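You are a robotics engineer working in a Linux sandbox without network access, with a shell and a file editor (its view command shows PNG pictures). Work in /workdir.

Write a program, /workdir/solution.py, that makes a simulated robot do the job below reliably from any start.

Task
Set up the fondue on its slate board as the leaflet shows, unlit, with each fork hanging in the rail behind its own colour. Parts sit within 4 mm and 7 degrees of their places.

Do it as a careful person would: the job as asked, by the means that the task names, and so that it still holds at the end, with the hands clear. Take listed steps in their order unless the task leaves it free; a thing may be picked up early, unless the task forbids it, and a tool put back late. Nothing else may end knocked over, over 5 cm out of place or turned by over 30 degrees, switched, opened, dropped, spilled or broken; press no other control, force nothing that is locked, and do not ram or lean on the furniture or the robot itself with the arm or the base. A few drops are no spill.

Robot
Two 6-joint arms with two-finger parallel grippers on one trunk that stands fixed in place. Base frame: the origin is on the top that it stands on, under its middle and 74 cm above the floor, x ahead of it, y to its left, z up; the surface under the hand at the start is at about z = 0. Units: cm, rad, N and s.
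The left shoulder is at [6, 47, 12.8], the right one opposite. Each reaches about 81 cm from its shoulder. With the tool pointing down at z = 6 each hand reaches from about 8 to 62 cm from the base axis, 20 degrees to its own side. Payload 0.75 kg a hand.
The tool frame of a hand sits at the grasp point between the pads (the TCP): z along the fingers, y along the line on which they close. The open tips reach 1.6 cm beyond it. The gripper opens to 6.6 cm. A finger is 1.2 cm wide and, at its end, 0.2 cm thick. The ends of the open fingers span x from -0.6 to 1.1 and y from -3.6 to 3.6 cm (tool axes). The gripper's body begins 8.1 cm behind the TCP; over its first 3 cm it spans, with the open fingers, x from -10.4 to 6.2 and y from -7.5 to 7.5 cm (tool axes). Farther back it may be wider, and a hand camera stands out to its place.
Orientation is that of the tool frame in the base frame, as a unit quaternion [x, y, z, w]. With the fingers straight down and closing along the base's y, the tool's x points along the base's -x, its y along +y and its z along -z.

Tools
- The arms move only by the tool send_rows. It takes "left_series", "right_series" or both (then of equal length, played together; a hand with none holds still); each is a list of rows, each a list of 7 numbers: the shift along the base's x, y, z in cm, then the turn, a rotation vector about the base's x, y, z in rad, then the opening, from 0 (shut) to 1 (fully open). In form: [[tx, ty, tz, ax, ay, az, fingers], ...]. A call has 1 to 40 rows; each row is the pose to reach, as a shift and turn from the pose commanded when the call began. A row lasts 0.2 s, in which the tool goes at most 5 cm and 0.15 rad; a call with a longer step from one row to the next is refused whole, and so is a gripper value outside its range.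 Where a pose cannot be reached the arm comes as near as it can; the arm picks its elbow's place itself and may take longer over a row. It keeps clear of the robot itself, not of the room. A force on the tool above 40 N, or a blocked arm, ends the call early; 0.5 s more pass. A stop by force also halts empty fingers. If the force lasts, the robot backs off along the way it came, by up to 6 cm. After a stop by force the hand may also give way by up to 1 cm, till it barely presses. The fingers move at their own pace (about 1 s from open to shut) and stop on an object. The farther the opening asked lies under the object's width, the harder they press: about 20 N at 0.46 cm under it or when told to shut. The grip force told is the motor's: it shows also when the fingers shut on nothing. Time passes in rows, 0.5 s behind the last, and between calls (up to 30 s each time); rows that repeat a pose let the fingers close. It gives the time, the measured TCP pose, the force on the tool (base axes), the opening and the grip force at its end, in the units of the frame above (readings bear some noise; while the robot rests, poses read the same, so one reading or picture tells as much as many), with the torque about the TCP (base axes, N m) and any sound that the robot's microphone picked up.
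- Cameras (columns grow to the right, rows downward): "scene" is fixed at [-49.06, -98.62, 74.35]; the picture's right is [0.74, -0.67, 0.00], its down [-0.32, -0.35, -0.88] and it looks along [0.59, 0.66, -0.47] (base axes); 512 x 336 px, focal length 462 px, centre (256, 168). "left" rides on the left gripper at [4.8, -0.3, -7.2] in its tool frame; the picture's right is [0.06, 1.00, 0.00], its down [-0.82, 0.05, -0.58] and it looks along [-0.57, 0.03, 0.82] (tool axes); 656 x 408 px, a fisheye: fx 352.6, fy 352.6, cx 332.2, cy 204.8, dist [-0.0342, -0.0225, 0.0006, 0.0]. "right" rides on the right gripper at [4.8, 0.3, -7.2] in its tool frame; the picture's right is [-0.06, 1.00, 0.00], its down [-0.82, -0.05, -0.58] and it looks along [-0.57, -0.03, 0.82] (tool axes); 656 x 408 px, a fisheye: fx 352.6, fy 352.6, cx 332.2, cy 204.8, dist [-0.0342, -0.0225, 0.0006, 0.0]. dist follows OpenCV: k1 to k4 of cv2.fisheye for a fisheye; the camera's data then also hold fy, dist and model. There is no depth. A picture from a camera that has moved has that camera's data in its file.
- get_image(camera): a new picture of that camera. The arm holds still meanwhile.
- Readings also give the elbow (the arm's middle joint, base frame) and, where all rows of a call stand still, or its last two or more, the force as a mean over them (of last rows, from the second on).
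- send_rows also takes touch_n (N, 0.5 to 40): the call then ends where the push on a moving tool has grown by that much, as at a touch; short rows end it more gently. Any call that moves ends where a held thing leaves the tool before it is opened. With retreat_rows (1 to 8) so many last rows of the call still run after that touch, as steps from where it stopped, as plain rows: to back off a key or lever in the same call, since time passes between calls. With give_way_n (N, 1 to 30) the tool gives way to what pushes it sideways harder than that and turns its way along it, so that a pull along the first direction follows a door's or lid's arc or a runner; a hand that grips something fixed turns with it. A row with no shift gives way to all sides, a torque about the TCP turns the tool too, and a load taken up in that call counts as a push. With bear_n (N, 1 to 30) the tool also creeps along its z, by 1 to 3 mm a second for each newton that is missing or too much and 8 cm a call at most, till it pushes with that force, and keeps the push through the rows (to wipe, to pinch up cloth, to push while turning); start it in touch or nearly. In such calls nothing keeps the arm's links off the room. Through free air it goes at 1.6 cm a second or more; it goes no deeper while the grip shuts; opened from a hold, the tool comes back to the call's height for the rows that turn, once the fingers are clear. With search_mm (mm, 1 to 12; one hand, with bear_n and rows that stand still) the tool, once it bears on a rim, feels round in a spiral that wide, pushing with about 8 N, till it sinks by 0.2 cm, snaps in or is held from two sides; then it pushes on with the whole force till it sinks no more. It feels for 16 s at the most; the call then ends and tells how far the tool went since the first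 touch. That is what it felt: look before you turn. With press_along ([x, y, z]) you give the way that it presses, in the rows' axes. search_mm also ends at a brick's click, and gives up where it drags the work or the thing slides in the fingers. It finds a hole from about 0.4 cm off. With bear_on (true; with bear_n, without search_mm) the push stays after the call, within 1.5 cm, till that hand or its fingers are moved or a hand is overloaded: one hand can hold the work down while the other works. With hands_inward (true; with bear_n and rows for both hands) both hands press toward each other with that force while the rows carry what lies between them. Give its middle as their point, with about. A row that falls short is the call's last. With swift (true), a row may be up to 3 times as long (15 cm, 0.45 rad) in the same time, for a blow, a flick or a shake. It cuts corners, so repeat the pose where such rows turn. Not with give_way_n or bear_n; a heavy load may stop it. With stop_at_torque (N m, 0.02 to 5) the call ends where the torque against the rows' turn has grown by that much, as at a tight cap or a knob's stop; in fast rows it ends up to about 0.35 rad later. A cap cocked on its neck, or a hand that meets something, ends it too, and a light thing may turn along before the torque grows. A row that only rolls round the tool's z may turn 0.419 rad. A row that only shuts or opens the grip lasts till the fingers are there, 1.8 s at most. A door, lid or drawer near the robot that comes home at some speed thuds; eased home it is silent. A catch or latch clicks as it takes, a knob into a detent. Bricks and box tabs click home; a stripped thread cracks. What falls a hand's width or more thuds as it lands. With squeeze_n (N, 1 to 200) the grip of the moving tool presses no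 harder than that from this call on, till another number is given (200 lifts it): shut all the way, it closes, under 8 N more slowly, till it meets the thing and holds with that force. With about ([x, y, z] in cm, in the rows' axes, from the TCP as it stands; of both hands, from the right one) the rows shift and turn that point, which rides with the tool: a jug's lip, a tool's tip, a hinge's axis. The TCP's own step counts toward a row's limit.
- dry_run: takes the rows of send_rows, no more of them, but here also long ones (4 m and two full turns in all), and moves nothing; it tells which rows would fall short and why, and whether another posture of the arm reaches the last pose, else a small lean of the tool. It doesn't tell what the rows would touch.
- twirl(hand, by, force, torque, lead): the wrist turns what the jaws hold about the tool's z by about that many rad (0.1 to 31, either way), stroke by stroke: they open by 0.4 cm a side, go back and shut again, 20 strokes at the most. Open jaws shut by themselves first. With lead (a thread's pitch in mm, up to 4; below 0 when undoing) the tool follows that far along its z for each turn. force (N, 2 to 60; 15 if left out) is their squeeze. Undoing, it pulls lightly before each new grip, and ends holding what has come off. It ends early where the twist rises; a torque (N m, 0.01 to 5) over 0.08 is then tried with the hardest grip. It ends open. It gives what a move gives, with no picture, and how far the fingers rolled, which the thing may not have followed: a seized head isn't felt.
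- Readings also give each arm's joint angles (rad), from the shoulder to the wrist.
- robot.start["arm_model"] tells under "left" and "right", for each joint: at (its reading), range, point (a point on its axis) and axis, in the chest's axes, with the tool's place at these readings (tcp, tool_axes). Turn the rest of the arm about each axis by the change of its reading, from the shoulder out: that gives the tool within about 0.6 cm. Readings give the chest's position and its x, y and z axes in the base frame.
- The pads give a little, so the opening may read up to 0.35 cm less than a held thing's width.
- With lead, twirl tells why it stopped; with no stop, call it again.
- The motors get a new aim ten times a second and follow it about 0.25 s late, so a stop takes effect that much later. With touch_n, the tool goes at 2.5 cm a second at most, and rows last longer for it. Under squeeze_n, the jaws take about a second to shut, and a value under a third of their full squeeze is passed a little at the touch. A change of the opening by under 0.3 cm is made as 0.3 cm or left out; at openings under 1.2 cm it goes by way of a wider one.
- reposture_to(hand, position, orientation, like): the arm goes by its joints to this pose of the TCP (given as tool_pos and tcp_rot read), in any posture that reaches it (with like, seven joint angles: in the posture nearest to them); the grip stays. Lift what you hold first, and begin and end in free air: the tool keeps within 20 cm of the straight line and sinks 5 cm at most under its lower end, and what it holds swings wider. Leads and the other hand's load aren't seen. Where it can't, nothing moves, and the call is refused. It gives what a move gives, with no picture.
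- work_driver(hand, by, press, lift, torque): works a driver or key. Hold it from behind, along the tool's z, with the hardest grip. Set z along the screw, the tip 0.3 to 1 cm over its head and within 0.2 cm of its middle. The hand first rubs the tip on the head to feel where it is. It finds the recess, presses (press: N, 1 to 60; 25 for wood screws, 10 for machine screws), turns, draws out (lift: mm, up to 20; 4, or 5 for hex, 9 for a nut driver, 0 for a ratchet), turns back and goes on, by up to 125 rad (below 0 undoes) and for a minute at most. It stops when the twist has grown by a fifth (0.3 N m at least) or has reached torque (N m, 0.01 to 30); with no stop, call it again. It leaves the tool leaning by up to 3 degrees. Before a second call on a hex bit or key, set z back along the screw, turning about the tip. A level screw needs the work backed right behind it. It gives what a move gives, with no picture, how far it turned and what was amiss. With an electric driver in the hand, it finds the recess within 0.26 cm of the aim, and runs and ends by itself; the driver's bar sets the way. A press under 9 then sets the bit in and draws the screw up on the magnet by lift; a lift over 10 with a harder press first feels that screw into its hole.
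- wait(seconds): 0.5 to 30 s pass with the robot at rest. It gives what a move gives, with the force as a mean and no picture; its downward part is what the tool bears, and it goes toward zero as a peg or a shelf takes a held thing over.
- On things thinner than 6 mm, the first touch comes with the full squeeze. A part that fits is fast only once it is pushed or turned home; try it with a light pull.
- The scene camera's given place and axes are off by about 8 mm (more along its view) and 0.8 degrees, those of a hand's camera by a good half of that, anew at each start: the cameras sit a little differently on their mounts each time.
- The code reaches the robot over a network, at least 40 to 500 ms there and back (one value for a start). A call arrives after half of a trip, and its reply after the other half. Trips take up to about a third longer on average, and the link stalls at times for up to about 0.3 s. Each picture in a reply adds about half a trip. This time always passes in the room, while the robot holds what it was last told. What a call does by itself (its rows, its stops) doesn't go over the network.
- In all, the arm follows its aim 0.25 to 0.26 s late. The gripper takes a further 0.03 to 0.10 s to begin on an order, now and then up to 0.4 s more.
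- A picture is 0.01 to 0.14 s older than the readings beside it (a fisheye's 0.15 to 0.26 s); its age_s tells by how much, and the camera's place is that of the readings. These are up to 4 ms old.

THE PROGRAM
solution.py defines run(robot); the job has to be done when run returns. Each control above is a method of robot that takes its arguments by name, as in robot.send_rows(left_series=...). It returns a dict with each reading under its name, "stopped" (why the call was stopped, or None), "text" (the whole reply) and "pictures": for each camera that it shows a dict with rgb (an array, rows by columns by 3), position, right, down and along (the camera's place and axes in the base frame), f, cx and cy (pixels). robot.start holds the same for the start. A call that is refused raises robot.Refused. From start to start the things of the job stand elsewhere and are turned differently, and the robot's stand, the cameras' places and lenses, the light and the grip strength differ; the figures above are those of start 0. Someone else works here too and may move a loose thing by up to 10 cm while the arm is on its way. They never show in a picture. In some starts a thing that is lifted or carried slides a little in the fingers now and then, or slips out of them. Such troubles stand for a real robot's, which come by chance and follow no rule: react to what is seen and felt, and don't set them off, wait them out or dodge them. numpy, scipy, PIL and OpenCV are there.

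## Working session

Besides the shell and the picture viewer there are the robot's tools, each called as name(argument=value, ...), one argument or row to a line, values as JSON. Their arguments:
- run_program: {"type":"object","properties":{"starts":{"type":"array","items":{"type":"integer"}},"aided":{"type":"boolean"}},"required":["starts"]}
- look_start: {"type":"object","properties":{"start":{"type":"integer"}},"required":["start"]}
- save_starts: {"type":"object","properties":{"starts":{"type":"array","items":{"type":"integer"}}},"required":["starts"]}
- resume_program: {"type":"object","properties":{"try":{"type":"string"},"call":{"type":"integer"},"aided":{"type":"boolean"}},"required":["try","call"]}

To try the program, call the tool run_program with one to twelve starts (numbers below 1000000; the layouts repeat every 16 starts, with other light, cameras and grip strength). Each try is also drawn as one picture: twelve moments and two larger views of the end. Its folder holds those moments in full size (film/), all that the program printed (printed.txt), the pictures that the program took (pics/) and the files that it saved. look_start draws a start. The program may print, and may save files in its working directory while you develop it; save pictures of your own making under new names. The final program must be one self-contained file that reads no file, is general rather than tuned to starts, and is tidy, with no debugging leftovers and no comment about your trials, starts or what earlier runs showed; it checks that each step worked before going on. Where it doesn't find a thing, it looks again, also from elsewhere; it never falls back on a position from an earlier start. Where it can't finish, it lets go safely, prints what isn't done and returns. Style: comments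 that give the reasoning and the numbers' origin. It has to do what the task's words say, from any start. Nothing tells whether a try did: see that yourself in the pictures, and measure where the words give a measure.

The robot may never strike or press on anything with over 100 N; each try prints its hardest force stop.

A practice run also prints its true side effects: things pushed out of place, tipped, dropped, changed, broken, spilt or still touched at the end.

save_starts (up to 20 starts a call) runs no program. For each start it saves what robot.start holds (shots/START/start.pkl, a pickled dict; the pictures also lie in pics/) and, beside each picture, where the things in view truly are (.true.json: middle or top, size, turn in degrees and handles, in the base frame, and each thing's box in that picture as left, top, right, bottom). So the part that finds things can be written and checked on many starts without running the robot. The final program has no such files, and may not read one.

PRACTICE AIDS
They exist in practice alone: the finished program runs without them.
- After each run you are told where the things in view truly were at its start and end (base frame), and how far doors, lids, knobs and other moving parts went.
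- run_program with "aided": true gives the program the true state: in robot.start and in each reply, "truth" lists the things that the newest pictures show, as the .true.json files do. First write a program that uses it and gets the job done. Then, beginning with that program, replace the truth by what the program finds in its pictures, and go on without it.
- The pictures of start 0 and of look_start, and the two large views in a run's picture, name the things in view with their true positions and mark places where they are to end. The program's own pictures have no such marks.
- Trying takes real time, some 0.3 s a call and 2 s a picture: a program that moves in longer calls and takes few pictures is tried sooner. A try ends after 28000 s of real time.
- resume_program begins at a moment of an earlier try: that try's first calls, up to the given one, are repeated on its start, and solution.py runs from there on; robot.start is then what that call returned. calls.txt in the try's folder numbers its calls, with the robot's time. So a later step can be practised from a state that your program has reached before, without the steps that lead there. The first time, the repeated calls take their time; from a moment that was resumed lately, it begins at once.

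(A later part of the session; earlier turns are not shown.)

```bash
cd /workdir && sed -n 961,1400p solution.py
```

```text
                     level=1.25, least_credit=0.65)
    pot = Part("fondue pot", pot_shape,
               solids=[tube(6.35, 1.5, 7.1, 6.08), tube(6.2, 1.3, 2), tube(4.2, 0, 2),
                       Solid((6.2, -1.72, 5.2), (8.8, 1.72, 6.2)), Solid((-8.8, -1.72, 5.2), (-6.2, 1.72, 6.2))],
               balls=[ring_of_balls(5.2, 6.0, 1.3, 14), ring_of_balls(5.2, 2.8, 1.3, 14),
                      ring_of_balls(3.2, 1.0, 1.0, 8), [(x, y, 5.7, 1.0) for x in (-8, 8) for y in (-1, 1)]],
               seat=burner(7.7), depth=0.7, grips=round_grips(6.22, 4.7), width=0.27, opening=3.0,
               level=7.1, period=PI)
    pot.heavy, pot.elevation = True, 1.15  # its lugs only stand out from above
    guard = Part("splash guard", guard_shape,
                 solids=[tube(6.6, 0.6, 1.0, 3.56), tube(3.9, 0.7, 2.2, 3.56)],
                 balls=[ring_of_balls(5.9, 0.7, 0.75, 20)],
                 seat=burner(14.1), depth=0.7, grips=round_grips(3.73, 1.2), width=0.33, opening=2.8,
                 level=1.6, period=0, least_credit=0.65)
    guard.landmark = pot
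    return [*map(Fork, COLOURS), holder, Tin(), regulator, Stand(), pot, guard]


# ---------------------------------------------------------------------------------------------
# An arm: its calibration, its bulk, and how it is moved
# ---------------------------------------------------------------------------------------------

FULL_OPENING = 6.6
ROW_SHIFT, ROW_TURN = 4.0, 0.13  # per row; send_rows allows 5 cm and 0.15 rad
BLOCKED_LAG = 1.9                # twice as much as friction holds a sinking hand back
ROWS_PER_CALL = 20               # keeps a call's whole turn under half a circle
TRAVEL_REACH = 58.3              # shoulder to wrist; a long move may overshoot by 2 cm, and must not stretch the arm
HEAVY_REACH = 55.5               # beyond it the elbow's friction under the pot reads as over 20 N even at rest

# The hand as balls in the tool's frame (a finger's y counts from its gripping face), from the
# task's figures and side views of the gripper: slide, camera, motor, bracket and wrist.
FINGER_BALLS = np.array([(0.1, 0.2, 1.3, 0.27), (0.7, 0.2, 1.3, 0.27), (0.0, 0.4, 0.5, 0.5), (0.75, 0.4, 0.5, 0.5),
                         (-0.1, 0.7, -0.8, 0.8), (0.8, 0.7, -0.8, 0.8), (0.3, 1.1, -2.6, 1.5), (0.3, 2.2, -5.2, 2.5)])
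PALM_BALLS = np.array([(0.3, -5.2, -8.8, 2.7), (0.3, -1.8, -8.8, 2.7), (0.3, 1.8, -8.8, 2.7), (0.3, 5.2, -8.8, 2.7),
                       (5.0, 0, -7.9, 1.7), (-1.5, 0, -12, 3.6), (1.0, 0, -16, 3.8), (0, 0, -20, 3.8),
                       (-5.5, 0, -12.5, 2.5), (-8.6, 0, -11.5, 3.0)])
FOREARM_BALLS = 5


def finger_balls(opening):
    finger = FINGER_BALLS + (0, opening / 2, 0, 0)
    return np.vstack([finger, finger * (1, -1, 1, 1)])


class Arm:
    """Reading and command are the robot's own poses; tool and aim are the true ones, after calibration."""

    # What is calibrated, with its expected size: six joint zeros (the wrist's make up the "2 to 6
    # degrees"), the shoulder's place, and the camera's turn and shift on its mount.
    ERROR_SIZES = np.array([0.025, 0.01, 0.01, 0.07, 0.05, 0.05, 0.7, 0.7, 0.2] + [0.006] * 3 + [0.6] * 3)

    def __init__(self, robot, side):
        start = robot.start
        self.robot, self.side, self.other = robot, side, None
        shoulder = np.add(start["arm_model"][side]["point"][1], start["chest position"])
        self.as_read = Chain(shoulder, 1 if side == "right" else -1, np.zeros(6))
        self.load, self.hold = None, None  # the thing in the hand, and its pose in the tool's frame
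        self.held_width = 0.0             # the opening when it was gripped
        self.at_part = False              # whether its fingers stand round a part that it does not hold
        self.read(start)
        self.command, self.grip = self.reading, 1.0
        self.slack = np.zeros(6)  # how far each joint is reckoned to stick behind its command
        picture, camera = start["pictures"][side], np.eye(4)
        camera[:3] = np.stack([picture[key] for key in ("right", "down", "along", "position")], 1)
        self.given_mount = to_pose(to_step(inv(self.reading) @ camera))
        self.set_errors(np.zeros(15))
        self.parked = self.as_read.joints(shift(*shoulder + (20, 0, 17)) @ aimed(0.0, 0.0))  # high, at its own side

    def set_errors(self, errors):
        self.errors = errors
        self.chain = Chain(self.as_read.shoulder + errors[6:9], self.as_read.sense, errors[:6])
        self.mount = self.given_mount @ to_pose(errors[9:])

    def read(self, reply):
        self.reading = shift(*reply[self.side + "_tool_pos"])
        self.reading[:3, :3] = Rotation.from_quat(reply[self.side + "_tcp_rot"]).as_matrix()
        self.q = self.as_read.joints(self.reading)  # finer than the joints' own 1.5 mrad steps
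        self.overstretched = reply[self.side + "_joint angles"][3] < ELBOW_CRANK + 0.05
        self.opening = reply[self.side + "_grip_width"]
        if self.load:
            self.load.pose = self.tool @ self.hold

    @property
    def tool(self):
        """Where the tool truly is."""
        return self.chain.tool(self.q)

    @property
    def aim(self):
        """Where it has been sent, the joints' sticking allowed for."""
        return self.chain.tool(self.as_read.joints(self.command) - self.slack)

    @property
    def friction(self):
        """How far a joint's command has to lead before it moves: three quarters of what slow moves
        show, so that making up for it never overshoots. The shoulder's grows with its load."""
        reach = np.linalg.norm((point(self.reading, (0, 0, -HAND)) - self.as_read.shoulder)[:2])
        return np.array([0.0018, 0.002 + 0.00018 * reach, 0.005, 0.0015, 0.002, 0.0005])

    @property
    def lag(self):
        """How far the tool stands above its aim. Friction makes up to 1 cm of it, the rest is a push."""
        return self.reading[2, 3] - self.command[2, 3]

    def camera(self, q):
        return self.chain.tool(q) @ self.mount

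    def bearing(self, place):
        return np.arctan2(place[1] - self.chain.shoulder[1], place[0] - self.chain.shoulder[0])

    def balls(self, q, opening=None, loaded=True):
        """The bulk of forearm, hand and load."""
        _, wrist, tool = self.chain.frames(q)
        sets = [carry(wrist, np.array([(0, 0, -6.0 * (i + 1), 3.6) for i in range(FOREARM_BALLS)])),
                carry(tool, finger_balls(self.opening if opening is None else opening)), carry(tool, PALM_BALLS)]
        if loaded and self.load:
            sets.append(carry(tool @ self.hold, self.load.balls))
        return np.concatenate(sets, -2)

    def upper_balls(self, q):
        return carry(self.chain.frames(q)[0], np.array([(-2, 0, -d, 4.5) for d in (6, 13, 20, 27)]))

    def send(self, commands):
        """Play commanded poses, one a row."""
        for i in range(0, len(commands), ROWS_PER_CALL):
            batch = np.array(commands[i:i + ROWS_PER_CALL])
            rows = np.c_[batch[:, :3, 3] - self.command[:3, 3], to_step(batch @ inv(self.command))[:, :3],
                         np.full(len(batch), self.grip)]
            try:
                reply = self.robot.send_rows(**{self.side + "_series": rows.tolist()})
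            except self.robot.Refused as refusal:
                raise Trouble(f"a move was refused: {refusal}")
            self.read(reply)
            self.other.read(reply)
            for step in np.diff(self.as_read.joints(np.concatenate([self.command[None], batch])), axis=0):
                self.slack = np.clip(self.slack + step, -self.friction, self.friction)
            self.command = batch[-1]
            lag = to_step(inv(self.reading) @ self.command)
            # Friction and the pot's weight explain up to 4 cm and 0.1 rad of lag; more is a push.
            stopped = (reply["stopped"] or "short" in reply["text"]
                       or np.linalg.norm(lag[3:]) > 5.5 or np.linalg.norm(lag[:3]) > 0.2)
            if stopped:
                self.command = self.reading
            if self.load and self.opening < 0.4 * self.held_width:
                part, self.load = self.load, None
                part.lost, part.fallen = True, True
                raise Trouble(f"the {part.name} has slipped out")
            if stopped:
                raise Trouble(f"the {self.side} arm was stopped")

    def rows_needed(self, poses):
        """The steps from each pose to the next, and the number of rows up to each pose."""
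        steps = to_step(inv(poses[:-1]) @ poses[1:])
        rows = (np.linalg.norm(steps.reshape(-1, 2, 3), axis=-1) / (ROW_TURN, ROW_SHIFT)).max(1)
        if self.load and self.load.heavy:
            # Under 1.2 rad the loaded elbow's friction reads as over 40 N on the tool, unless it bends slowly.
            rows = np.maximum(rows, abs(np.diff(np.minimum(self.as_read.joints(poses)[:, 2], 1.2))) / 0.03)
        return steps, np.r_[0, np.cumsum(rows + 1e-9)]

    def play(self, poses, pace):
        """Go through finely spaced commands, easing in and out."""
        poses = np.concatenate([self.command[None], poses])
        steps, rows = self.rows_needed(poses)
        count = int(np.ceil(rows[-1] / pace))
        speeds = np.r_[0.35, 0.7, np.ones(count - 2), 0.7, 0.35] if count > 1 else np.ones(1)
        where = np.interp(np.cumsum(speeds) / speeds.sum() * rows[-1], rows, np.arange(len(rows)))
        index = np.minimum(where.astype(int), len(steps) - 1)
        self.send(poses[index] @ to_pose(steps[index] * (where - index)[:, None]))

    def drawn_in(self, poses, reach=TRAVEL_REACH):
        wrists = point(poses, (0, 0, -HAND)) - self.as_read.shoulder
        excess = np.maximum(np.linalg.norm(wrists, axis=-1, keepdims=True) - reach, 0)
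        return shift(*(-excess * unit(wrists)).T) @ poses

    def follow(self, path, pace=1.0):
        """Travel through free air along a path of joint readings. The robot takes each call's rows
        about 1.5 % amiss, so after each call the command is reckoned anew from the reading."""
        poses = self.drawn_in(self.as_read.tool(path))
        if self.load and self.load.heavy:  # the lead that bears its weight stays on, or it would dip at the start
            self.command = self.as_read.tool(self.q + self.slack)
        calls = np.ceil(self.rows_needed(poses)[1][-1] / pace / (ROWS_PER_CALL - 4))
        for piece in np.array_split(poses[1:], min(calls, len(poses) - 1)):
            self.play(piece, pace)
            self.command = self.as_read.tool(self.q + self.slack)

    def bend_elbow(self):
        """An elbow that has snapped through straight only comes back by its joints."""
        goal = self.drawn_in(self.reading)
        try:
            self.read(self.robot.reposture_to(hand=self.side, position=goal[:3, 3].tolist(),
                                              orientation=Rotation.from_matrix(goal[:3, :3]).as_quat().tolist(),
                                              like=np.insert(self.as_read.joints(goal), 2, 0.0).tolist()))
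        except self.robot.Refused as refusal:
            raise Trouble(f"a move was refused: {refusal}")
        self.command = self.reading

    def straight(self, start, end):
        """Joint readings along the straight way between two true poses."""
        step = to_step(inv(start) @ end)
        count = 2 + int(max(np.linalg.norm(step[3:]), np.linalg.norm(step[:3]) * 20))
        return self.chain.joints(start @ to_pose(np.linspace(0, 1, count)[:, None] * step))

    def steer(self, aim):
        """Go to a new aim on a straight line; joints that have to turn back get their lead at once."""
        path = self.straight(self.aim, aim)
        if joint_room(path[-1]) < min(-0.12, joint_room(path[0])) or np.abs(np.diff(path, axis=0)).max() > 1:
            raise Trouble(f"the {self.side} arm is at the end of its reach")
        way = path[-1] - path[0]
        lead = self.slack + np.minimum(abs(way) / 0.003, 1) * (np.sign(way) * self.friction - self.slack)
        self.play(self.as_read.tool(path[1:] + lead), pace=0.5)

    def miss(self, goal, frame):
        """The turn and shift (world axes) that would bring a frame riding on the tool to its goal."""
        now = self.tool @ frame
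        return to_step(goal @ inv(now))[:3], goal[:3, 3] - now[:3, 3]

    def correct(self, frame, twist, offset):
        """Add a turn about that frame's origin and a shift to the aim."""
        pivot = (self.aim @ frame)[:3, 3]
        self.steer(to_pose([*twist, *pivot + offset]) @ shift(*-pivot) @ self.aim)

    def settle(self, goal, frame=np.eye(4), across=0.06, height=0.2, angle=0.015, tries=12):
        """Bring a frame on the tool to its goal. The joints stick up to 1 cm short of their aim, so
        what is missing is added to the aim until the readings agree. Returns whether they do."""
        for _ in range(tries):
            twist, offset = self.miss(goal, frame)
            turned, level = np.linalg.norm(twist) < angle, abs(offset[2]) < height
            if turned and level and np.linalg.norm(offset[:2]) < across:
                return True
            if self.lag > BLOCKED_LAG and offset[2] < 0:
                break
            self.correct(frame, twist * (0.0 if turned else 0.7), offset * (0.85, 0.85, 0.3 if level else 0.85))
        return False

    def glide(self, start, goal, steps, frame=np.eye(4)):
        """Go along a line in steps, each of which also makes up for the error of the one before."""
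        for waypoint in np.linspace(start, goal, steps + 1)[1:]:
            twist, offset = self.miss(waypoint, frame)
            if self.lag > BLOCKED_LAG and offset[2] < 0:
                raise Trouble(f"the {self.side} hand has come down on something")
            self.correct(frame, 0.6 * twist, offset)

    def set_opening(self, width):
        """The fingers need about a second for their whole way, and may begin 0.5 s late."""
        self.grip = float(np.clip(width / FULL_OPENING, 0, 1))
        self.send([self.command] * (2 + int(abs(width - self.opening) * 0.7)))

    def picture(self):
        self.send([self.command])  # a picture is up to 0.26 s old, so the arm has to rest first
        return View(self.robot.get_image(camera=self.side)["pictures"][self.side], self)


# ---------------------------------------------------------------------------------------------
# The bench: what stands where, and how a hand gets about without touching it
# ---------------------------------------------------------------------------------------------

TABLE = Solid((-200, -200, -9), (200, 200, 0))
ROBOT_SOLIDS = [tube(4.8, 0, 90),  # the trunk, and each arm's foot plate and column
                *(tube(radius, 0, top, x=6, y=y) for radius, top in ((10.8, 1.2), (6.5, 9)) for y in (47, -47))]
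TRAVEL_MARGIN = 3.0  # on the move the tool trails and sags by up to 2 cm
DETOURS = ((0, 0), (5, 0), (10, 0), (16, 4), (3, 10), (12, 12), (22, 12))  # up, and back toward the shoulder


class Bench:
    """What is known of the table: the arms, the things and their poses."""

    def __init__(self, robot):
        self.arms = left, right = Arm(robot, "left"), Arm(robot, "right")
        left.other, right.other = right, left
        self.board = Thing("board", board_shape, BOARD_SOLIDS, level=RAIL_TOP)
        self.board.niches = [np.eye(4)]  # where it was
        self.rest = Thing("fork rest", rest_shape,
                          solids=[Solid((-12.2, -6.2, 0), (12.2, 6.2, 0.6)),
                                  *(Solid((-12.2, y - 0.5, 0), (12.2, y + 0.5, 1.3)) for y in (-5.2, 5.2))],
                          level=0.5, period=PI, patches=("wood", grid(span(8.4, 4.2), (-2, 2), [0.6])),
                          least_credit=0.45)
        self.leaflet = Thing("leaflet", leaflet_shape,
                             solids=[Solid((-21, -1, -15), (21, 30, 0), pose=LEAFLET_FACE)], level=0.5)
        self.leaflet.headings = span(0.7, 0.02) - PI / 2  # it faces the reader
        self.parts = the_parts()
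        self.things = [self.board, self.rest, self.leaflet, *self.parts]
        # Until the table has been surveyed: the rail's height everywhere, and a leaflet anywhere beyond x = 42.
        self.unexplored = [Solid((-9, -99, 0), (99, 99, RAIL_TOP)),
                           Solid((0, -99, 0), (40, 99, 30), pose=shift(x=42) @ turn("y", PI / 6))]

    def standing(self):
        return [thing for thing in self.things if thing.pose is not None and not thing.fallen]

    def solids(self, without=()):
        things = [t for t in self.standing() if t not in without]
        return [TABLE, *ROBOT_SOLIDS] + [solid.at(t.pose) for t in things for solid in t.solids]

    def riders(self, support):
        """The parts that are on the board, or on the fork rest."""
        if support not in (self.board, self.rest) or support.pose is None:
            return []
        return [part for part in self.parts if part.pose is not None and not self.holder(part) and part.pose[2, 3] > 1
                and (abs(point(inv(support.pose), part.pose[:3, 3])[:2]) < support.solids[0].high[:2]).all()]

    def put(self, thing, pose):
        """Note where a thing has been found. What is on it has moved with it."""
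        if thing.pose is not None and 0 < thing.period < 2 * PI and lean(pose) < 0.1:
            change = heading(pose) - heading(thing.pose)
            pose = pose @ turn("z", wrap(change, thing.period) - change)
        for part in self.riders(thing):
            part.pose = pose @ inv(thing.pose) @ part.pose
        thing.pose, thing.lost, thing.fallen, thing.vain_searches = pose, False, False, 0

    def lose(self, part):
        """A part is not where it was: it has been moved, or else what it is on."""
        part.lost = True
        for support in (self.board, self.rest):
            support.lost |= part in self.riders(support)

    def could_rest(self, thing, pose):
        """Whether a part would neither float there nor be sunk in something."""
        if not isinstance(thing, Part) or any(np.allclose(pose, self.board.pose @ niche) for niche in thing.niches):
            return True
        cores = thing.balls * (1, 1, 1, 0)
        room, usual = gap(carry(pose, cores), self.solids([thing])), gap(carry(thing.lyings[0], cores), [TABLE])
        return room > 0.3 and (room < usual + 0.9 or self.rest.lost)

    def holder(self, part):
        return next((arm for arm in self.arms if arm.load is part), None)

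    def exposed(self, thing, pose):
        """A thing's shape less the samples that other things hide, found by probing along the sight lines."""
        solids = [solid.at(t.pose) for t in self.standing() for solid in t.solids
                  if t is not thing and np.linalg.norm((t.pose - pose)[:2, 3]) < 25]
        ranges = np.geomspace(0.5, 14, 24)[:, None]

        def shape(eye):
            outline = thing.shape_at(pose)(eye)
            places = apply(pose, outline[:, :3])
            rays = np.c_[unit(point(pose, eye) - places), np.full(len(places), 0.05)]
            return outline[gap(as_balls(places)[:, None] + rays[:, None] * ranges, solids) > 0]
        return shape

    def clearance(self, arm, q):
        """The free space round an arm and its load, for each of a stack of postures."""
        balls, upper = arm.balls(q), arm.upper_balls(q)
        other = np.vstack([arm.other.balls(arm.other.q), arm.other.upper_balls(arm.other.q)])
        return np.minimum.reduce([gap(balls, self.solids([arm.load]) + self.unexplored),
                                  gap_between(np.concatenate([balls, upper], -2), other),
                                  gap_between(balls[..., FOREARM_BALLS:, :], upper)])

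    def backed_off(self, arm, q, up, back):
        tool = arm.chain.tool(q)
        bearing = arm.bearing(point(tool, (0, 0, -HAND)))
        there = shift(-back * np.cos(bearing), -back * np.sin(bearing), up) @ tool
        there = arm.drawn_in(there, HEAVY_REACH if arm.load and arm.load.heavy else TRAVEL_REACH)
        return np.clip(arm.chain.joints(there), JOINT_LOW, JOINT_HIGH)

    def path_through(self, arm, stops):
        """Joint readings through the stops, about 1.5 cm apart."""
        legs = [np.linspace(a, b, 2 + int(effort(a, b) / 1.5))[1:] for a, b in zip(stops, stops[1:])]
        path = np.vstack([stops[0], *legs])
        if arm.load and arm.load.keep_level:
            tools = arm.chain.tool(path)
            wanted = np.einsum("nij,nj->ni", tools[:, :3, :3], unit(np.linspace(*tools[[0, -1], 2, :3], len(path))))
            wrists = tools @ shift(z=-HAND)
            for _ in range(2):
                righting = Rotation.from_rotvec(np.cross(wanted, UP))
                wrists[:, :3, :3], wanted = righting.as_matrix() @ wrists[:, :3, :3], righting.apply(wanted)
            level = arm.chain.joints(wrists @ shift(z=HAND))
            path = np.clip(path + wrap(level - path), np.minimum(JOINT_LOW, path), np.maximum(JOINT_HIGH, path))
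        return path

    def route(self, arm, goal):
        """The shortest way, straight or by backed-off postures, that keeps the margin; else one found by chance.
        Near its ends a way only has to gain room steadily."""
        ends = [[self.backed_off(arm, q, *detour) for detour in DETOURS] for q in (arm.q, goal)]
        ways = [(arm.q, a, b, goal) for a, b in itertools.product(*ends)]
        ways += [(arm.q, a, arm.parked, b, goal) for a, b in itertools.product(ends[0][::2], ends[1][::2])]
        ways.sort(key=lambda stops: sum(map(effort, stops, stops[1:])))
        by_chance = ((arm.q, *(self.backed_off(arm, q, *CHANCE.uniform(0, (22, reach))) for q, reach in
                               ((arm.q, 12), (CHANCE.uniform(0, 1, 6) * (goal - arm.q) + arm.q, 28), (goal, 12))), goal)
                     for _ in range(100))
        best, best_lack = None, TRAVEL_MARGIN / 2
        for stops in itertools.chain(ways, by_chance):
            path = self.path_through(arm, stops)
            room = self.clearance(arm, path)
            gone = np.r_[0, np.cumsum(effort(path[:-1], path[1:]))]
            need = np.minimum(np.minimum(room[0] + 0.15 * gone, room[-1] + 0.15 * (gone[-1] - gone)), TRAVEL_MARGIN)
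            lack = ((need - room) * TRAVEL_MARGIN / np.maximum(need, 1.0)).max()
            if lack < 0.4:
                return path
            if lack < best_lack:
                best, best_lack = path, lack
        return best

    def travel(self, arm, goal):
        path = self.route(arm, goal)
        if path is None:
            raise Trouble(f"the {arm.side} arm finds no free way")
        arm.follow(path, pace=1.0 if not arm.load else 0.5 if arm.load.heavy else 0.7)

    def park(self, arm):
        if effort(arm.q, arm.parked) > 8:
            self.travel(arm, arm.parked)

    def viewpoints(self, arm, target, distances, elevations, rolls, margin=TRAVEL_MARGIN):
        """Free postures from which the camera looks at a point. The picture spans 0.03 to 1.2 rad off
        the tool's z, and from 0.45 rad on the fingers hide its sides; the point is put at 0.35 or 0.6."""
        azimuth, distance, elevation, roll, off = grid(BEARINGS, distances, elevations, rolls, (0.35, 0.6)).T
        q = arm.chain.joints(shift(*target) @ aimed(azimuth, PI / 2 - elevation) @ turn("z", roll) @ shift(z=-distance)
                             @ turn("y", off) @ shift(*-arm.mount[:3, 3]))
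        q = q[joint_room(q) > 0]
        return q[self.clearance(arm, q) > margin]


# ---------------------------------------------------------------------------------------------
# Calibration on the board
# ---------------------------------------------------------------------------------------------

BOARD_VIEWS = 8  # for each arm; with them its 15 errors are known well enough for about 2 mm
Sighting = collections.namedtuple("Sighting", "view camera_on_board weights")


def weighted(fit):
    """A matrix that turns a fitted pose's error into standard deviations. No fit counts as better
    than 0.1 degrees and 0.3 mm, which is as well as the arm's model holds."""
    covariance = inv(fit.information + 1e-3 * np.eye(6)) + np.diag([0.0017] * 3 + [0.03] * 3) ** 2
    return np.linalg.cholesky(inv(covariance)).T


def find_rail(view):
    """The board's pose as it appears in a picture. The rail's row of colours is unlike anything else."""
    for guess in spot(rail_shape, np.eye(4), RAIL_TOP, np.arange(0, 2 * PI, 0.05), flat_slopes([view], RAIL_TOP)):
        fit = Fit(rail_shape, guess, [view], (0.1, 0.1, 0.1, 3, 3, 3))
        if fit.count > 110 and fit.match > 0.7:
            return fit.pose
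    return None


class Calibration:
    """Finds the arms' errors and the board's place that best explain all sightings of the board.
    The fingers' place in the pictures ties each camera to its tool."""

    def __init__(self, bench):
```

```bash
cd /workdir && sed -n 1401,1800p solution.py
```

```text
        self.bench, self.sightings, self.fingers, self.cost = bench, [], {}, 0.0
        self.jumps = []  # the sightings just before which someone has moved the board
        # The unknowns: both arms' errors, the board's x, y and heading, and their change at each jump.
        self.values = np.r_[np.zeros(30), bench.board.pose[:2, 3], heading(bench.board.pose)]

    def views(self, arm):
        return [s.view for s in self.sightings if s.view.arm is arm]

    def add(self, view):
        """Look for the board near where it should appear, then in the whole picture."""
        doubt = 0.16 if len(self.views(view.arm)) < 3 else 0.05
        turns = grid(span(doubt, 0.011), span(doubt, 0.011), span(doubt, 0.04))
        poses = view.pose @ to_pose(np.c_[turns, 0 * turns]) @ inv(view.pose) @ self.bench.board.pose
        for near in (True, False):
            guess = best_of(board_shape, poses, [view]) if near else find_rail(view)
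            fit = guess is not None and Fit(board_shape, guess, [view], (0.1, 0.1, 0.1, 3, 3, 3))
            if fit and fit.count > 100 and fit.match > 0.6:
                self.sightings.append(Sighting(view, inv(fit.pose) @ view.pose, weighted(fit)))
                self.solve()
                return

    def add_fingers(self, arm):
        views = self.views(arm)
        view = views[-1].of_tool(np.mean([view.rgb for view in views], 0))
        shape = fingers_shape(view.opening)
        guess = best_of(shape, shift(*grid(span(1.2, 0.1), span(1.2, 0.1), span(1.2, 0.3)).T), [view])
        self.fingers[arm] = inv(view.pose) @ Fit(shape, guess, [view], (1e-4,) * 3 + (0.5,) * 3).pose
        self.solve()

    def misfit(self, values, jumps):
        """Puts these values to use, and returns what they leave unexplained, in standard deviations."""
        moved = np.arange(len(self.sightings))[:, None] >= [0, *jumps]
        x, y, angle = (moved @ values[30:].reshape(-1, 3)).T
        boards, rows = shift(x, y) @ turn("z", angle), []
        self.bench.board.pose = boards[-1]
        for arm, errors in zip(self.bench.arms, values[:30].reshape(2, -1)):
            arm.set_errors(errors)
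            rows.append(errors / Arm.ERROR_SIZES)
            own = [(s.view.q, *s[1:], board) for s, board in zip(self.sightings, boards) if s.view.arm is arm]
            if own:
                q, camera_on_board, weights, board = map(np.array, zip(*own))
                unexplained = to_step(camera_on_board @ inv(arm.camera(q)) @ board)
                rows.append(np.einsum("nij,nj->ni", weights, unexplained).ravel())
            if arm in self.fingers:
                rows.append((arm.mount @ self.fingers[arm])[:3, 3] / 0.02)
        return np.concatenate(rows)

    def adjusted(self, jumps):
        values = np.pad(self.values, (0, 3 * (len(jumps) - len(self.jumps))))
        sizes = np.r_[Arm.ERROR_SIZES, Arm.ERROR_SIZES, np.tile((1, 1, 0.05), 1 + len(jumps))]
        for loss in ("linear", "soft_l1"):
            result = least_squares(self.misfit, values, x_scale=sizes, loss=loss, f_scale=2.0, ftol=1e-3, args=(jumps,))
            values = result.x
        return result.cost + 15 * len(jumps), jumps, values  # a jump has to explain far more than chance would

    def solve(self):
        """A sighting's six figures add about 3 to the cost. If one adds much more, the board may have been moved."""
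        trials = [self.adjusted(self.jumps)]
        if trials[0][0] > self.cost + 15:
            trials += [self.adjusted([*self.jumps, i]) for i in range(1, len(self.sightings)) if i not in self.jumps]
        self.cost, self.jumps, self.values = min(trials, key=lambda trial: trial[0])
        return np.sqrt(np.mean(self.misfit(self.values, self.jumps) ** 2))

    def tour(self, arm, count):
        """Look at the board from postures that differ from each other as much as possible."""
        bench, visited = self.bench, [arm.q] + [view.q for view in self.views(arm)]
        bench.park(arm.other)
        for _ in range(2 * count):
            known = len(self.views(arm))
            if known >= count:
                return
            q = bench.viewpoints(arm, point(bench.board.pose, (0, 2, 5)), (25, 32), np.radians([35, 50, 65, 80]),
                                 span(0.7, 0.7), margin=6.0 if known < 3 else 4.0)
            q = q[point(inv(bench.board.pose) @ arm.camera(q), (0, 0, 0))[:, 1] < 16]  # not from far behind the rail
            if not len(q):
                break
            apart = np.linalg.norm((q[:, None] - np.array(visited)) * (1.5, 2, 1.5, 1, 1.5, 0.5), axis=-1).min(1)
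            visited.append(q[np.argmax(apart)])
            path = bench.route(arm, visited[-1])
            if path is not None:
                arm.follow(path)
                self.add(arm.picture())
        raise Trouble(f"the {arm.side} camera did not see the board often enough")


# ---------------------------------------------------------------------------------------------
# Finding things
# ---------------------------------------------------------------------------------------------

# High views for the left arm (the right one mirrors them): the TCP's x, y, z and the tool's azimuth.
# The camera looks outward from under the hand, so together they cover the table from the shoulders on.
BOARD_LOOKOUTS = ((30, 10, 30, -0.2), (36, 26, 32, -0.9), (20, 10, 32, 0.0), (34, 40, 33, 0.0))
TABLE_LOOKOUTS = ((17, 13, 31, -1.2), (12, 31, 31, -1.3), (29, 29, 34, -0.7), (36, 44, 34, -0.3),
                  (19, 37, 31, -0.6), (21, 48, 31, 0.1))


class Eyes:
    """Takes the hand cameras where they are needed, and turns their pictures into poses."""

    def __init__(self, bench):
        self.bench = bench
        self.used = []  # where pictures have been taken from since the last step that worked

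    def look_out(self, arm, lookout):
        x, y, z, azimuth = np.multiply(lookout, (1, -arm.chain.sense, 1, -arm.chain.sense))
        self.bench.park(arm.other)
        arm.grip = 1.0
        self.bench.travel(arm, np.clip(arm.chain.joints(shift(x, y, z) @ aimed(azimuth, 0.0)), JOINT_LOW, JOINT_HIGH))
        return arm.picture()

    def find_board(self):
        """Place the board roughly, with arms that are not calibrated yet. Returns the picture that shows it."""
        for lookout, arm in itertools.product(BOARD_LOOKOUTS, self.bench.arms):
            view = self.look_out(arm, lookout)
            pose = find_rail(view)
            if pose is not None:
                self.bench.board.pose = shift(*point(pose, (0, 0, 6))[:2]) @ turn("z", heading(pose))
                return view
        raise Trouble("the board is nowhere in sight")

    def calibrate(self):
        """One arm looks before and after the other, so that a move of the board between them shows."""
        view = self.find_board()
        calibration = Calibration(self.bench)
        calibration.add(view)
        for arm, count in ((view.arm, BOARD_VIEWS - 2), (view.arm.other, BOARD_VIEWS), (view.arm, BOARD_VIEWS)):
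            calibration.tour(arm, count)
        for arm in self.bench.arms:
            calibration.add_fingers(arm)
        if calibration.solve() > 2.5:
            raise Trouble("the pictures of the board do not agree")
        self.bench.board.lost = False

    def paint_share(self, thing, pose, views):
        """The share of a thing's patches that are nearer in hue to its own paint than to any other."""
        if not thing.patches:
            return 1.0
        names = COLOURS if isinstance(thing, Fork) and pose[2, 3] > RAIL_TOP else PAINT  # only forks stand on the rail
        votes = []
        for view in views:
            patches = thing.patches_from(point(inv(pose), view.eye))
            if patches:
                own, (colours, seen) = hue(PAINT[patches[0]]), view.colours(apply(pose, patches[1])[None])
                rivals = [hue(PAINT[name]) for name in names if np.linalg.norm(hue(PAINT[name]) - own) > 0.28]
                votes += list(np.linalg.norm(hue(colours[seen])[:, None] - [own, *rivals], axis=-1).argmin(1) == 0)
        return np.mean(votes) if votes else 0.0

    def fit_near(self, thing, views, guess, reach, twist, samples=40, rise=0.02, tip=0.005, turning=0.1):
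        """Fit a resting thing within that distance and turn of a guess; rise and tip are the doubts
        about its height and its lean. The fit's credit (0 to 1) says how sure it is; it is cut where
        fewer than so many samples are in sight, since a few edges match easily by chance."""
        shape, steps = self.bench.exposed(thing, guess), span(reach, max(0.1, reach / 10))
        if not thing.period and abs(guess[2, 2]) > 0.5:  # a round thing that stands has no heading
            twist, turning = 0.0, 1e-4
        stacks = {a: shift(*grid(steps, steps).T) @ swivelled(guess, a) for a in span(twist, 0.05)}
        # A turn has to pay for itself, or it would be chosen by chance when only a round edge is in sight.
        ratings = [scores(shape, poses, views) - 0.3 * abs(a) for a, poses in stacks.items()]
        start = np.vstack(list(stacks.values()))[np.argmax(ratings)]
        fit = Fit(shape, start, views, (tip, tip, turning, 0.5, 0.5, rise))
        fit.credit = fit.match * min(self.paint_share(thing, fit.pose, views) / 0.6, 1) * min(fit.count / samples, 1)
        return fit

    def search(self, thing, views, flats, strictness=0.0):
        """Look for a thing in its niches, then anywhere in these pictures. Returns whether it was found."""
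        fits, board = [], self.bench.board.pose
        for lying in [None, *thing.lyings]:
            if lying is None:
                guesses = [board @ niche for niche in thing.niches
                           if thing.pose is not None and np.linalg.norm((board @ niche - thing.pose)[:2, 3]) < 3]
            else:
                level = round(thing.level_at(lying), 2)
                if level not in flats:
                    flats[level] = flat_slopes(views, level)
                guesses = spot(thing.shape, lying, level, thing.headings, flats[level], 8)
            fits += itertools.islice(self.try_out(thing, guesses, views), 3)
            fits.sort(key=lambda fit: -fit.credit)
            if fits and fits[0].credit > 0.8:
                break
        if thing.handled:
            fits += self.try_askew(thing, [fit.pose for fit in fits[:2]], views)
        best = max(fits, key=lambda fit: fit.credit, default=None)
        if best and best.credit > min(thing.least_credit + strictness, 0.8):
            self.bench.put(thing, best.pose)
        return not thing.lost

    def best_views(self, thing, pose, views, count=2):
        """The pictures that show a thing best, and how many samples of its outline they should hold at least."""
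        edges = apply(pose, thing.shape(point(inv(pose), (0, 0, 500)))[:, :3])

        def merit(view):
            telling = not thing.patches or thing.patches_from(point(inv(pose), view.eye))
            return view.sees(edges).mean() * (1.0 if telling else 0.5) / np.linalg.norm(view.eye - edges.mean(0))

        best = sorted(views, key=merit, reverse=True)[:count]
        return best, 0.6 * len(best) * len(edges)

    def try_out(self, thing, guesses, views):
        """Fit each guess that has the right colour and is possible, or might be so askew."""
        for guess in guesses:
            near, samples = self.best_views(thing, guess, views)
            rests = self.bench.could_rest(thing, guess)
            if self.paint_share(thing, guess, near) < 0.3 or not (rests or thing.handled):
                continue
            if thing.period and 1 < thing.level < RAIL_TOP:  # handle, legs and lugs lie off the level that was searched
                guess = best_turn(thing.shape, guess, near, thing.period / 2)
            fit = self.fit_near(thing, near, guess, 5.0 if thing is self.bench.leaflet else 0.4, 0.05, samples)
            fit.credit *= 1.0 if rests else 0.8
            yield fit

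    def try_askew(self, part, level_poses, views):
        """A part that has left the hand may lean on something, and a fork may be rolled over or
        mistaken end for end. With that much freedom a fit has to be a little better to count."""
        if isinstance(part, Fork):
            pivot = shift(z=HANDLE_END / 2)
            guesses = [pose @ pivot @ turn("y", a) @ turn("z", b) for pose in level_poses if lean(pose) > 1
                       for a in (0, PI) for b in (0, PI / 2)]
        else:
            pivot = shift(z=part.level)
            guesses = spot_rim(self.best_views(part, part.pose, views, 3)[0], part.solids[0].radii[1] - 0.1,
                               part.pose[:3, 3], self.bench.solids([part]), 5)
        for guess in guesses:
            guess = guess @ inv(pivot)
            near, samples = self.best_views(part, guess, views, 3)
            for size in (1.0, 0.4):
                steps = size * CHANCE.uniform(-1, 1, (1000, 6)) * (0.2, 0.2, 0, 0.6, 0.6, 0.6)
                steps = np.vstack([np.zeros(6), steps])
                guess = best_of(part.shape, guess @ pivot @ to_pose(steps) @ inv(pivot), near)
                if part.period and not isinstance(part, Fork):
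                    guess = best_turn(part.shape, guess, near, part.period / 2)
            fit = self.fit_near(part, near, guess, 0.2, 0.0, samples, rise=0.5, tip=0.05)
            if fit.pose[2, 3] + 3 * lean(fit.pose) < 0.6:  # there is nothing so low to lean on
                on_table = shift(*fit.pose[:2, 3]) @ turn("z", heading(fit.pose))
                fit = self.fit_near(part, near, on_table, 0.2, 0.0, samples)
            fit.credit -= 0.03
            yield fit

    def survey(self):
        """Look for the things that are lost: closely where they were last, then over the whole table,
        then again from elsewhere. A poor match counts only when there is no better. What three such
        searches do not find is given up."""
        views, arms = [], [arm for arm in self.bench.arms if not arm.load]
        lost = [thing for thing in self.bench.things if thing.lost and not thing.given_up]
        lost.sort(key=lambda thing: thing.least_credit)  # what is easily mistaken comes when the rest is known
        for lookouts, strictness in (((), 0.18), (TABLE_LOOKOUTS, 0.09), (BOARD_LOOKOUTS, 0.0)):
            if lost:
                views += [self.look_out(arm, lookout) for arm in arms for lookout in lookouts]
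            for thing in lost:
                if thing.pose is not None and not lookouts:
                    views += self.look_round(arms, thing)
            flats = {}
            lost = [thing for thing in lost if not (views and self.search(thing, views, flats, strictness))]
        for thing in lost:
            thing.vain_searches += 1

    def look_round(self, arms, thing):
        """Pictures from above of where a thing was last, or has fallen; by the nearer arm if it can.
        Two may tell nothing of the height of a long thing, so what may lie askew gets three."""
        views, place = [], thing.pose[:3, 3] * (1, 1, not thing.fallen) + 2 * UP
        for arm in sorted(3 * list(arms), key=lambda arm: np.linalg.norm(arm.chain.shoulder - place)):
            if len(views) < 2 + thing.handled:
                self.bench.park(arm.other)
                views += self.look_at(arm, thing, [place, *place + ring_of_points(8, 0, 6)], 27, 1.1, earlier=views)
        if thing in self.bench.riders(self.bench.board) and not self.bench.board.lost:
            for view in views:
                self.register(view)
        return views

    def confirm(self, part, view):
        """Measure a part from close by before it is gripped: someone may have moved it."""
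        if isinstance(part, Fork) and lean(part.pose) < 0.5:
            fit = self.fit_near(part, [view], part.pose, 0.3, 0.0, rise=0.1, tip=0.02, turning=0.01)
            # A handle's width tells its distance less well than the place of its hole does.
            was, now = (point(pose, 3 * UP) - view.eye for pose in (part.pose, fit.pose))
            fit.pose = shift(*unit(now) * np.linalg.norm(was) - now) @ fit.pose
        else:
            fit = self.fit_near(part, [view], part.pose, 1.0, 0.1, rise=0.05)
        if not isinstance(part, Fork):  # from close by steel mirrors any colour, so only the edges count
            fit.credit = fit.match * min(fit.count / 40, 1)
        if fit.credit < 0.5:
            self.bench.lose(part)
            raise Trouble(f"the {part.name} is not where it was")
        part.pose = fit.pose

    def register(self, view, landmark=None):
        """Correct a picture's pose by the board in it (or by a seated part), which takes out the
        calibration's last millimetres. Returns whether that shows where it should."""
        board = self.bench.board
        thing, pose = (landmark, board.pose @ landmark.seat) if landmark else (board, board.pose)
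        fit = Fit(self.bench.exposed(thing, pose), pose, [view], (0.005,) * 3 + (0.2,) * 3)
        good = (fit.match - 0.45) * fit.count > 5 and np.linalg.norm((fit.pose - pose)[:2, 3]) < 0.7
        if good:
            view.place(pose @ inv(fit.pose) @ view.pose)
        return bool(good)

    def hidden(self, arm, q, thing, target):
        """From which of these postures a point on a thing is out of the picture, or behind something else."""
        cameras = arm.camera(q)
        x, y, z = point(inv(cameras), target).T
        eyes, which = np.unique(cameras[:, :3, 3].round(1), axis=0, return_inverse=True)
        probes = as_balls(target + (eyes - target)[:, None] * np.linspace(0.1, 0.9, 16)[:, None])
        room = np.minimum(gap(probes, self.bench.solids([thing])),
                          gap_between(probes, arm.other.balls(arm.other.q, loaded=False)))
        fingers = carry(arm.chain.tool(q), finger_balls(FULL_OPENING))
        room = np.minimum(room[which.ravel()], gap_between(probes[which.ravel()], fingers))
        return (room < 0.3) | (abs(np.arctan2(x, z)) > 0.85) | (abs(np.arctan2(y, z)) > 0.56)

    def look_at(self, arm, thing, targets, distance, elevation, keep_clear=None, earlier=()):
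        """Take a picture of some points at a thing (aiming at the first) from as nearly that distance and elevation
        as can be had, across the earlier pictures, and not from where looking has been in vain."""
        bench = self.bench
        arm.grip, arm.opening = 1.0, FULL_OPENING
        q = bench.viewpoints(arm, targets[0], distances=distance * np.array([1, 1.25, 1.6, 2.0]),
                             elevations=elevation + span(0.3, 0.3), rolls=span(2.8, 0.7))
        if keep_clear is not None:
            q = q[gap_between(arm.balls(q), keep_clear) > TRAVEL_MARGIN]
        eyes = arm.camera(q)[:, :3, 3]
        sight = unit(eyes - targets[0])
        cost = np.linalg.norm(eyes - targets[0], axis=1) / distance
        for view in earlier:  # the error of a crossing grows as its sight lines close up
            cost /= np.maximum(abs(unit(sight[:, :2]) @ unit(np.cross(UP, view.eye - targets[0]))[:2]), 0.15)
        for eye in self.used:
            cost += 0.5 * (np.linalg.norm(eyes - eye, axis=1) < 5)
        hidden = [self.hidden(arm, q, thing, target) for target in targets]
        cost += (2 * abs(np.arcsin(sight[:, 2]) - elevation) + 3 * hidden[0] + 5 * np.mean(hidden, 0)
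                 + 0.05 / (joint_room(q) + 0.1) + effort(q, arm.q) / 300)
        for i in np.argsort(cost)[:40:8]:
            path = bench.route(arm, q[i])
            if path is not None:
                arm.follow(path)
                self.used.append(eyes[i])
                return [arm.picture()]
        return []

    def measure_hold(self, arm, views):
        """Find how the load sits in the hand. The pads fix it along their closing line (the tool's y),
        but it may have slid across that line or swung about it."""
        part = arm.load
        shape, fits = self.bench.exposed(part, part.pose), []
        grip = inv(arm.hold)
        pinch = shift(*point(grip, PINCH)) @ turn("z", np.arctan2(-grip[0, 1], grip[1, 1]))  # in the part's frame
        for swing, slide in ((0.06, 0.2), (0.4, 1.0)):
            steps = grid(span(swing / 3, 0.03), span(swing, 0.02), [0], span(slide, 0.2), [0], span(slide / 2, 0.2))
            start = best_of(shape, part.pose @ pinch @ to_pose(steps) @ inv(pinch), views)
            if isinstance(part, Fork):
                start = best_of(shape, start @ shift(z=span(0.6 + slide, 0.1)), views)
            elif part.period:
                start = best_turn(shape, Fit(shape, start, views, (0.05, 0.05, 0.01, 0.3, 0.3, 0.3)).pose, views, 0.4)
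            fits.append(Fit(shape, start, views, (0.05, 0.05, part.heading_doubt, 0.3, 0.3, 0.3)))
            if fits[-1].match > 0.7:
                break
        fit = fits[-1] if fits[-1].match > fits[0].match + 0.03 else fits[0]
        pinched = gap(carry(inv(fit.pose) @ arm.tool, finger_balls(arm.opening)), part.solids) < 0.6
        whole = not isinstance(part, Fork) or Fit(shaft_shape, fit.pose, views, (1e-3,) * 6).match > 0.52
        if fit.match < 0.45 or fit.count < 40 or not (pinched and whole):
            raise Trouble(f"the {part.name} is not seen in the hand")
        part.pose, arm.hold = fit.pose, inv(arm.tool) @ fit.pose

    def inspect(self, part, goal, views):
        """Measure a part that has been let go, and return whether it is home; it may have caught on its
        seat's rim. Depth is told poorly, so it counts as home if that explains the pictures about as well."""
        shape = self.bench.exposed(part, part.pose)
        start = best_of(shape, shift(z=np.linspace(0, (goal - part.pose)[2, 3], 5)) @ part.pose, views)
        free = Fit(shape, start, views, (0.03, 0.03, part.heading_doubt, 0.2, 0.2, 0.2))
        home = Fit(shape, goal @ turn("z", heading(inv(goal) @ free.pose)), views,
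                   (0.003, 0.003, part.heading_doubt, 0.08, 0.08, 0.01))
        fit = home if home.match > free.match - 0.06 else free
        part.pose, part.lost = fit.pose, fit.match < 0.45
        return fit is home and not part.lost


# ---------------------------------------------------------------------------------------------
# Choosing the arm and the grip
# ---------------------------------------------------------------------------------------------

NEAR, FAR = 3.5, 7.5  # a hand stops this far short of its grip: tips just over the part, and all of it in view
HOVER = 3.5           # a load is carried this high over what it has to clear
EASY = 6.0            # the cost of a move that leaves joints and hand ample room
Move = collections.namedtuple("Move", "cost arm grip goal roll", defaults=(None, None, None, 0.0))


def hand_costs(bench, arm, part, tools, depth, own_solids=()):
    """The cost of taking or leaving a part that sits that deep, for each of a stack of tool poses.
    It grows as joints near their limits and as the hand nears other things."""
    stops = [tools, tools @ shift(z=-NEAR), tools @ shift(z=-FAR),
             shift(z=(depth + HOVER) / 2) @ tools, shift(z=depth + HOVER) @ tools]
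    q = arm.chain.joints(np.stack(stops, 1))
    room = joint_room(q).min(1)
    usable = np.flatnonzero((room > 0) & (np.ptp(q, axis=1).max(1) < 1.5))
    costs = np.full(len(tools), np.inf)
    if len(usable):
        balls, others = arm.balls(q[usable], part.opening, loaded=False), bench.solids([part])
        slim = balls[0, 0, :, 3] < 1  # the fingers' ends, which have to go close to things
        tips, bulk = balls[:, :, slim], balls[:, :, ~slim]
        tips = np.minimum(gap(tips, others).min(1), gap(tips[:, :3], own_solids).min(1))
        bulk = np.minimum(gap(bulk, others).min(1), gap(bulk[:, :3], own_solids).min(1) + 1.5)
        cost = 0.25 / (room[usable] + 0.08) + 2 / np.clip(bulk, 0.6, 3) ** 2
        if part.heavy:
            reach = np.linalg.norm(point(stops[-1][usable], (0, 0, -HAND)) - arm.chain.shoulder, axis=1)
            cost += 0.6 * np.maximum(reach - HEAVY_REACH, 0)
        costs[usable] = np.where((tips > -0.25) & (bulk > 0.6), cost, np.inf)
```

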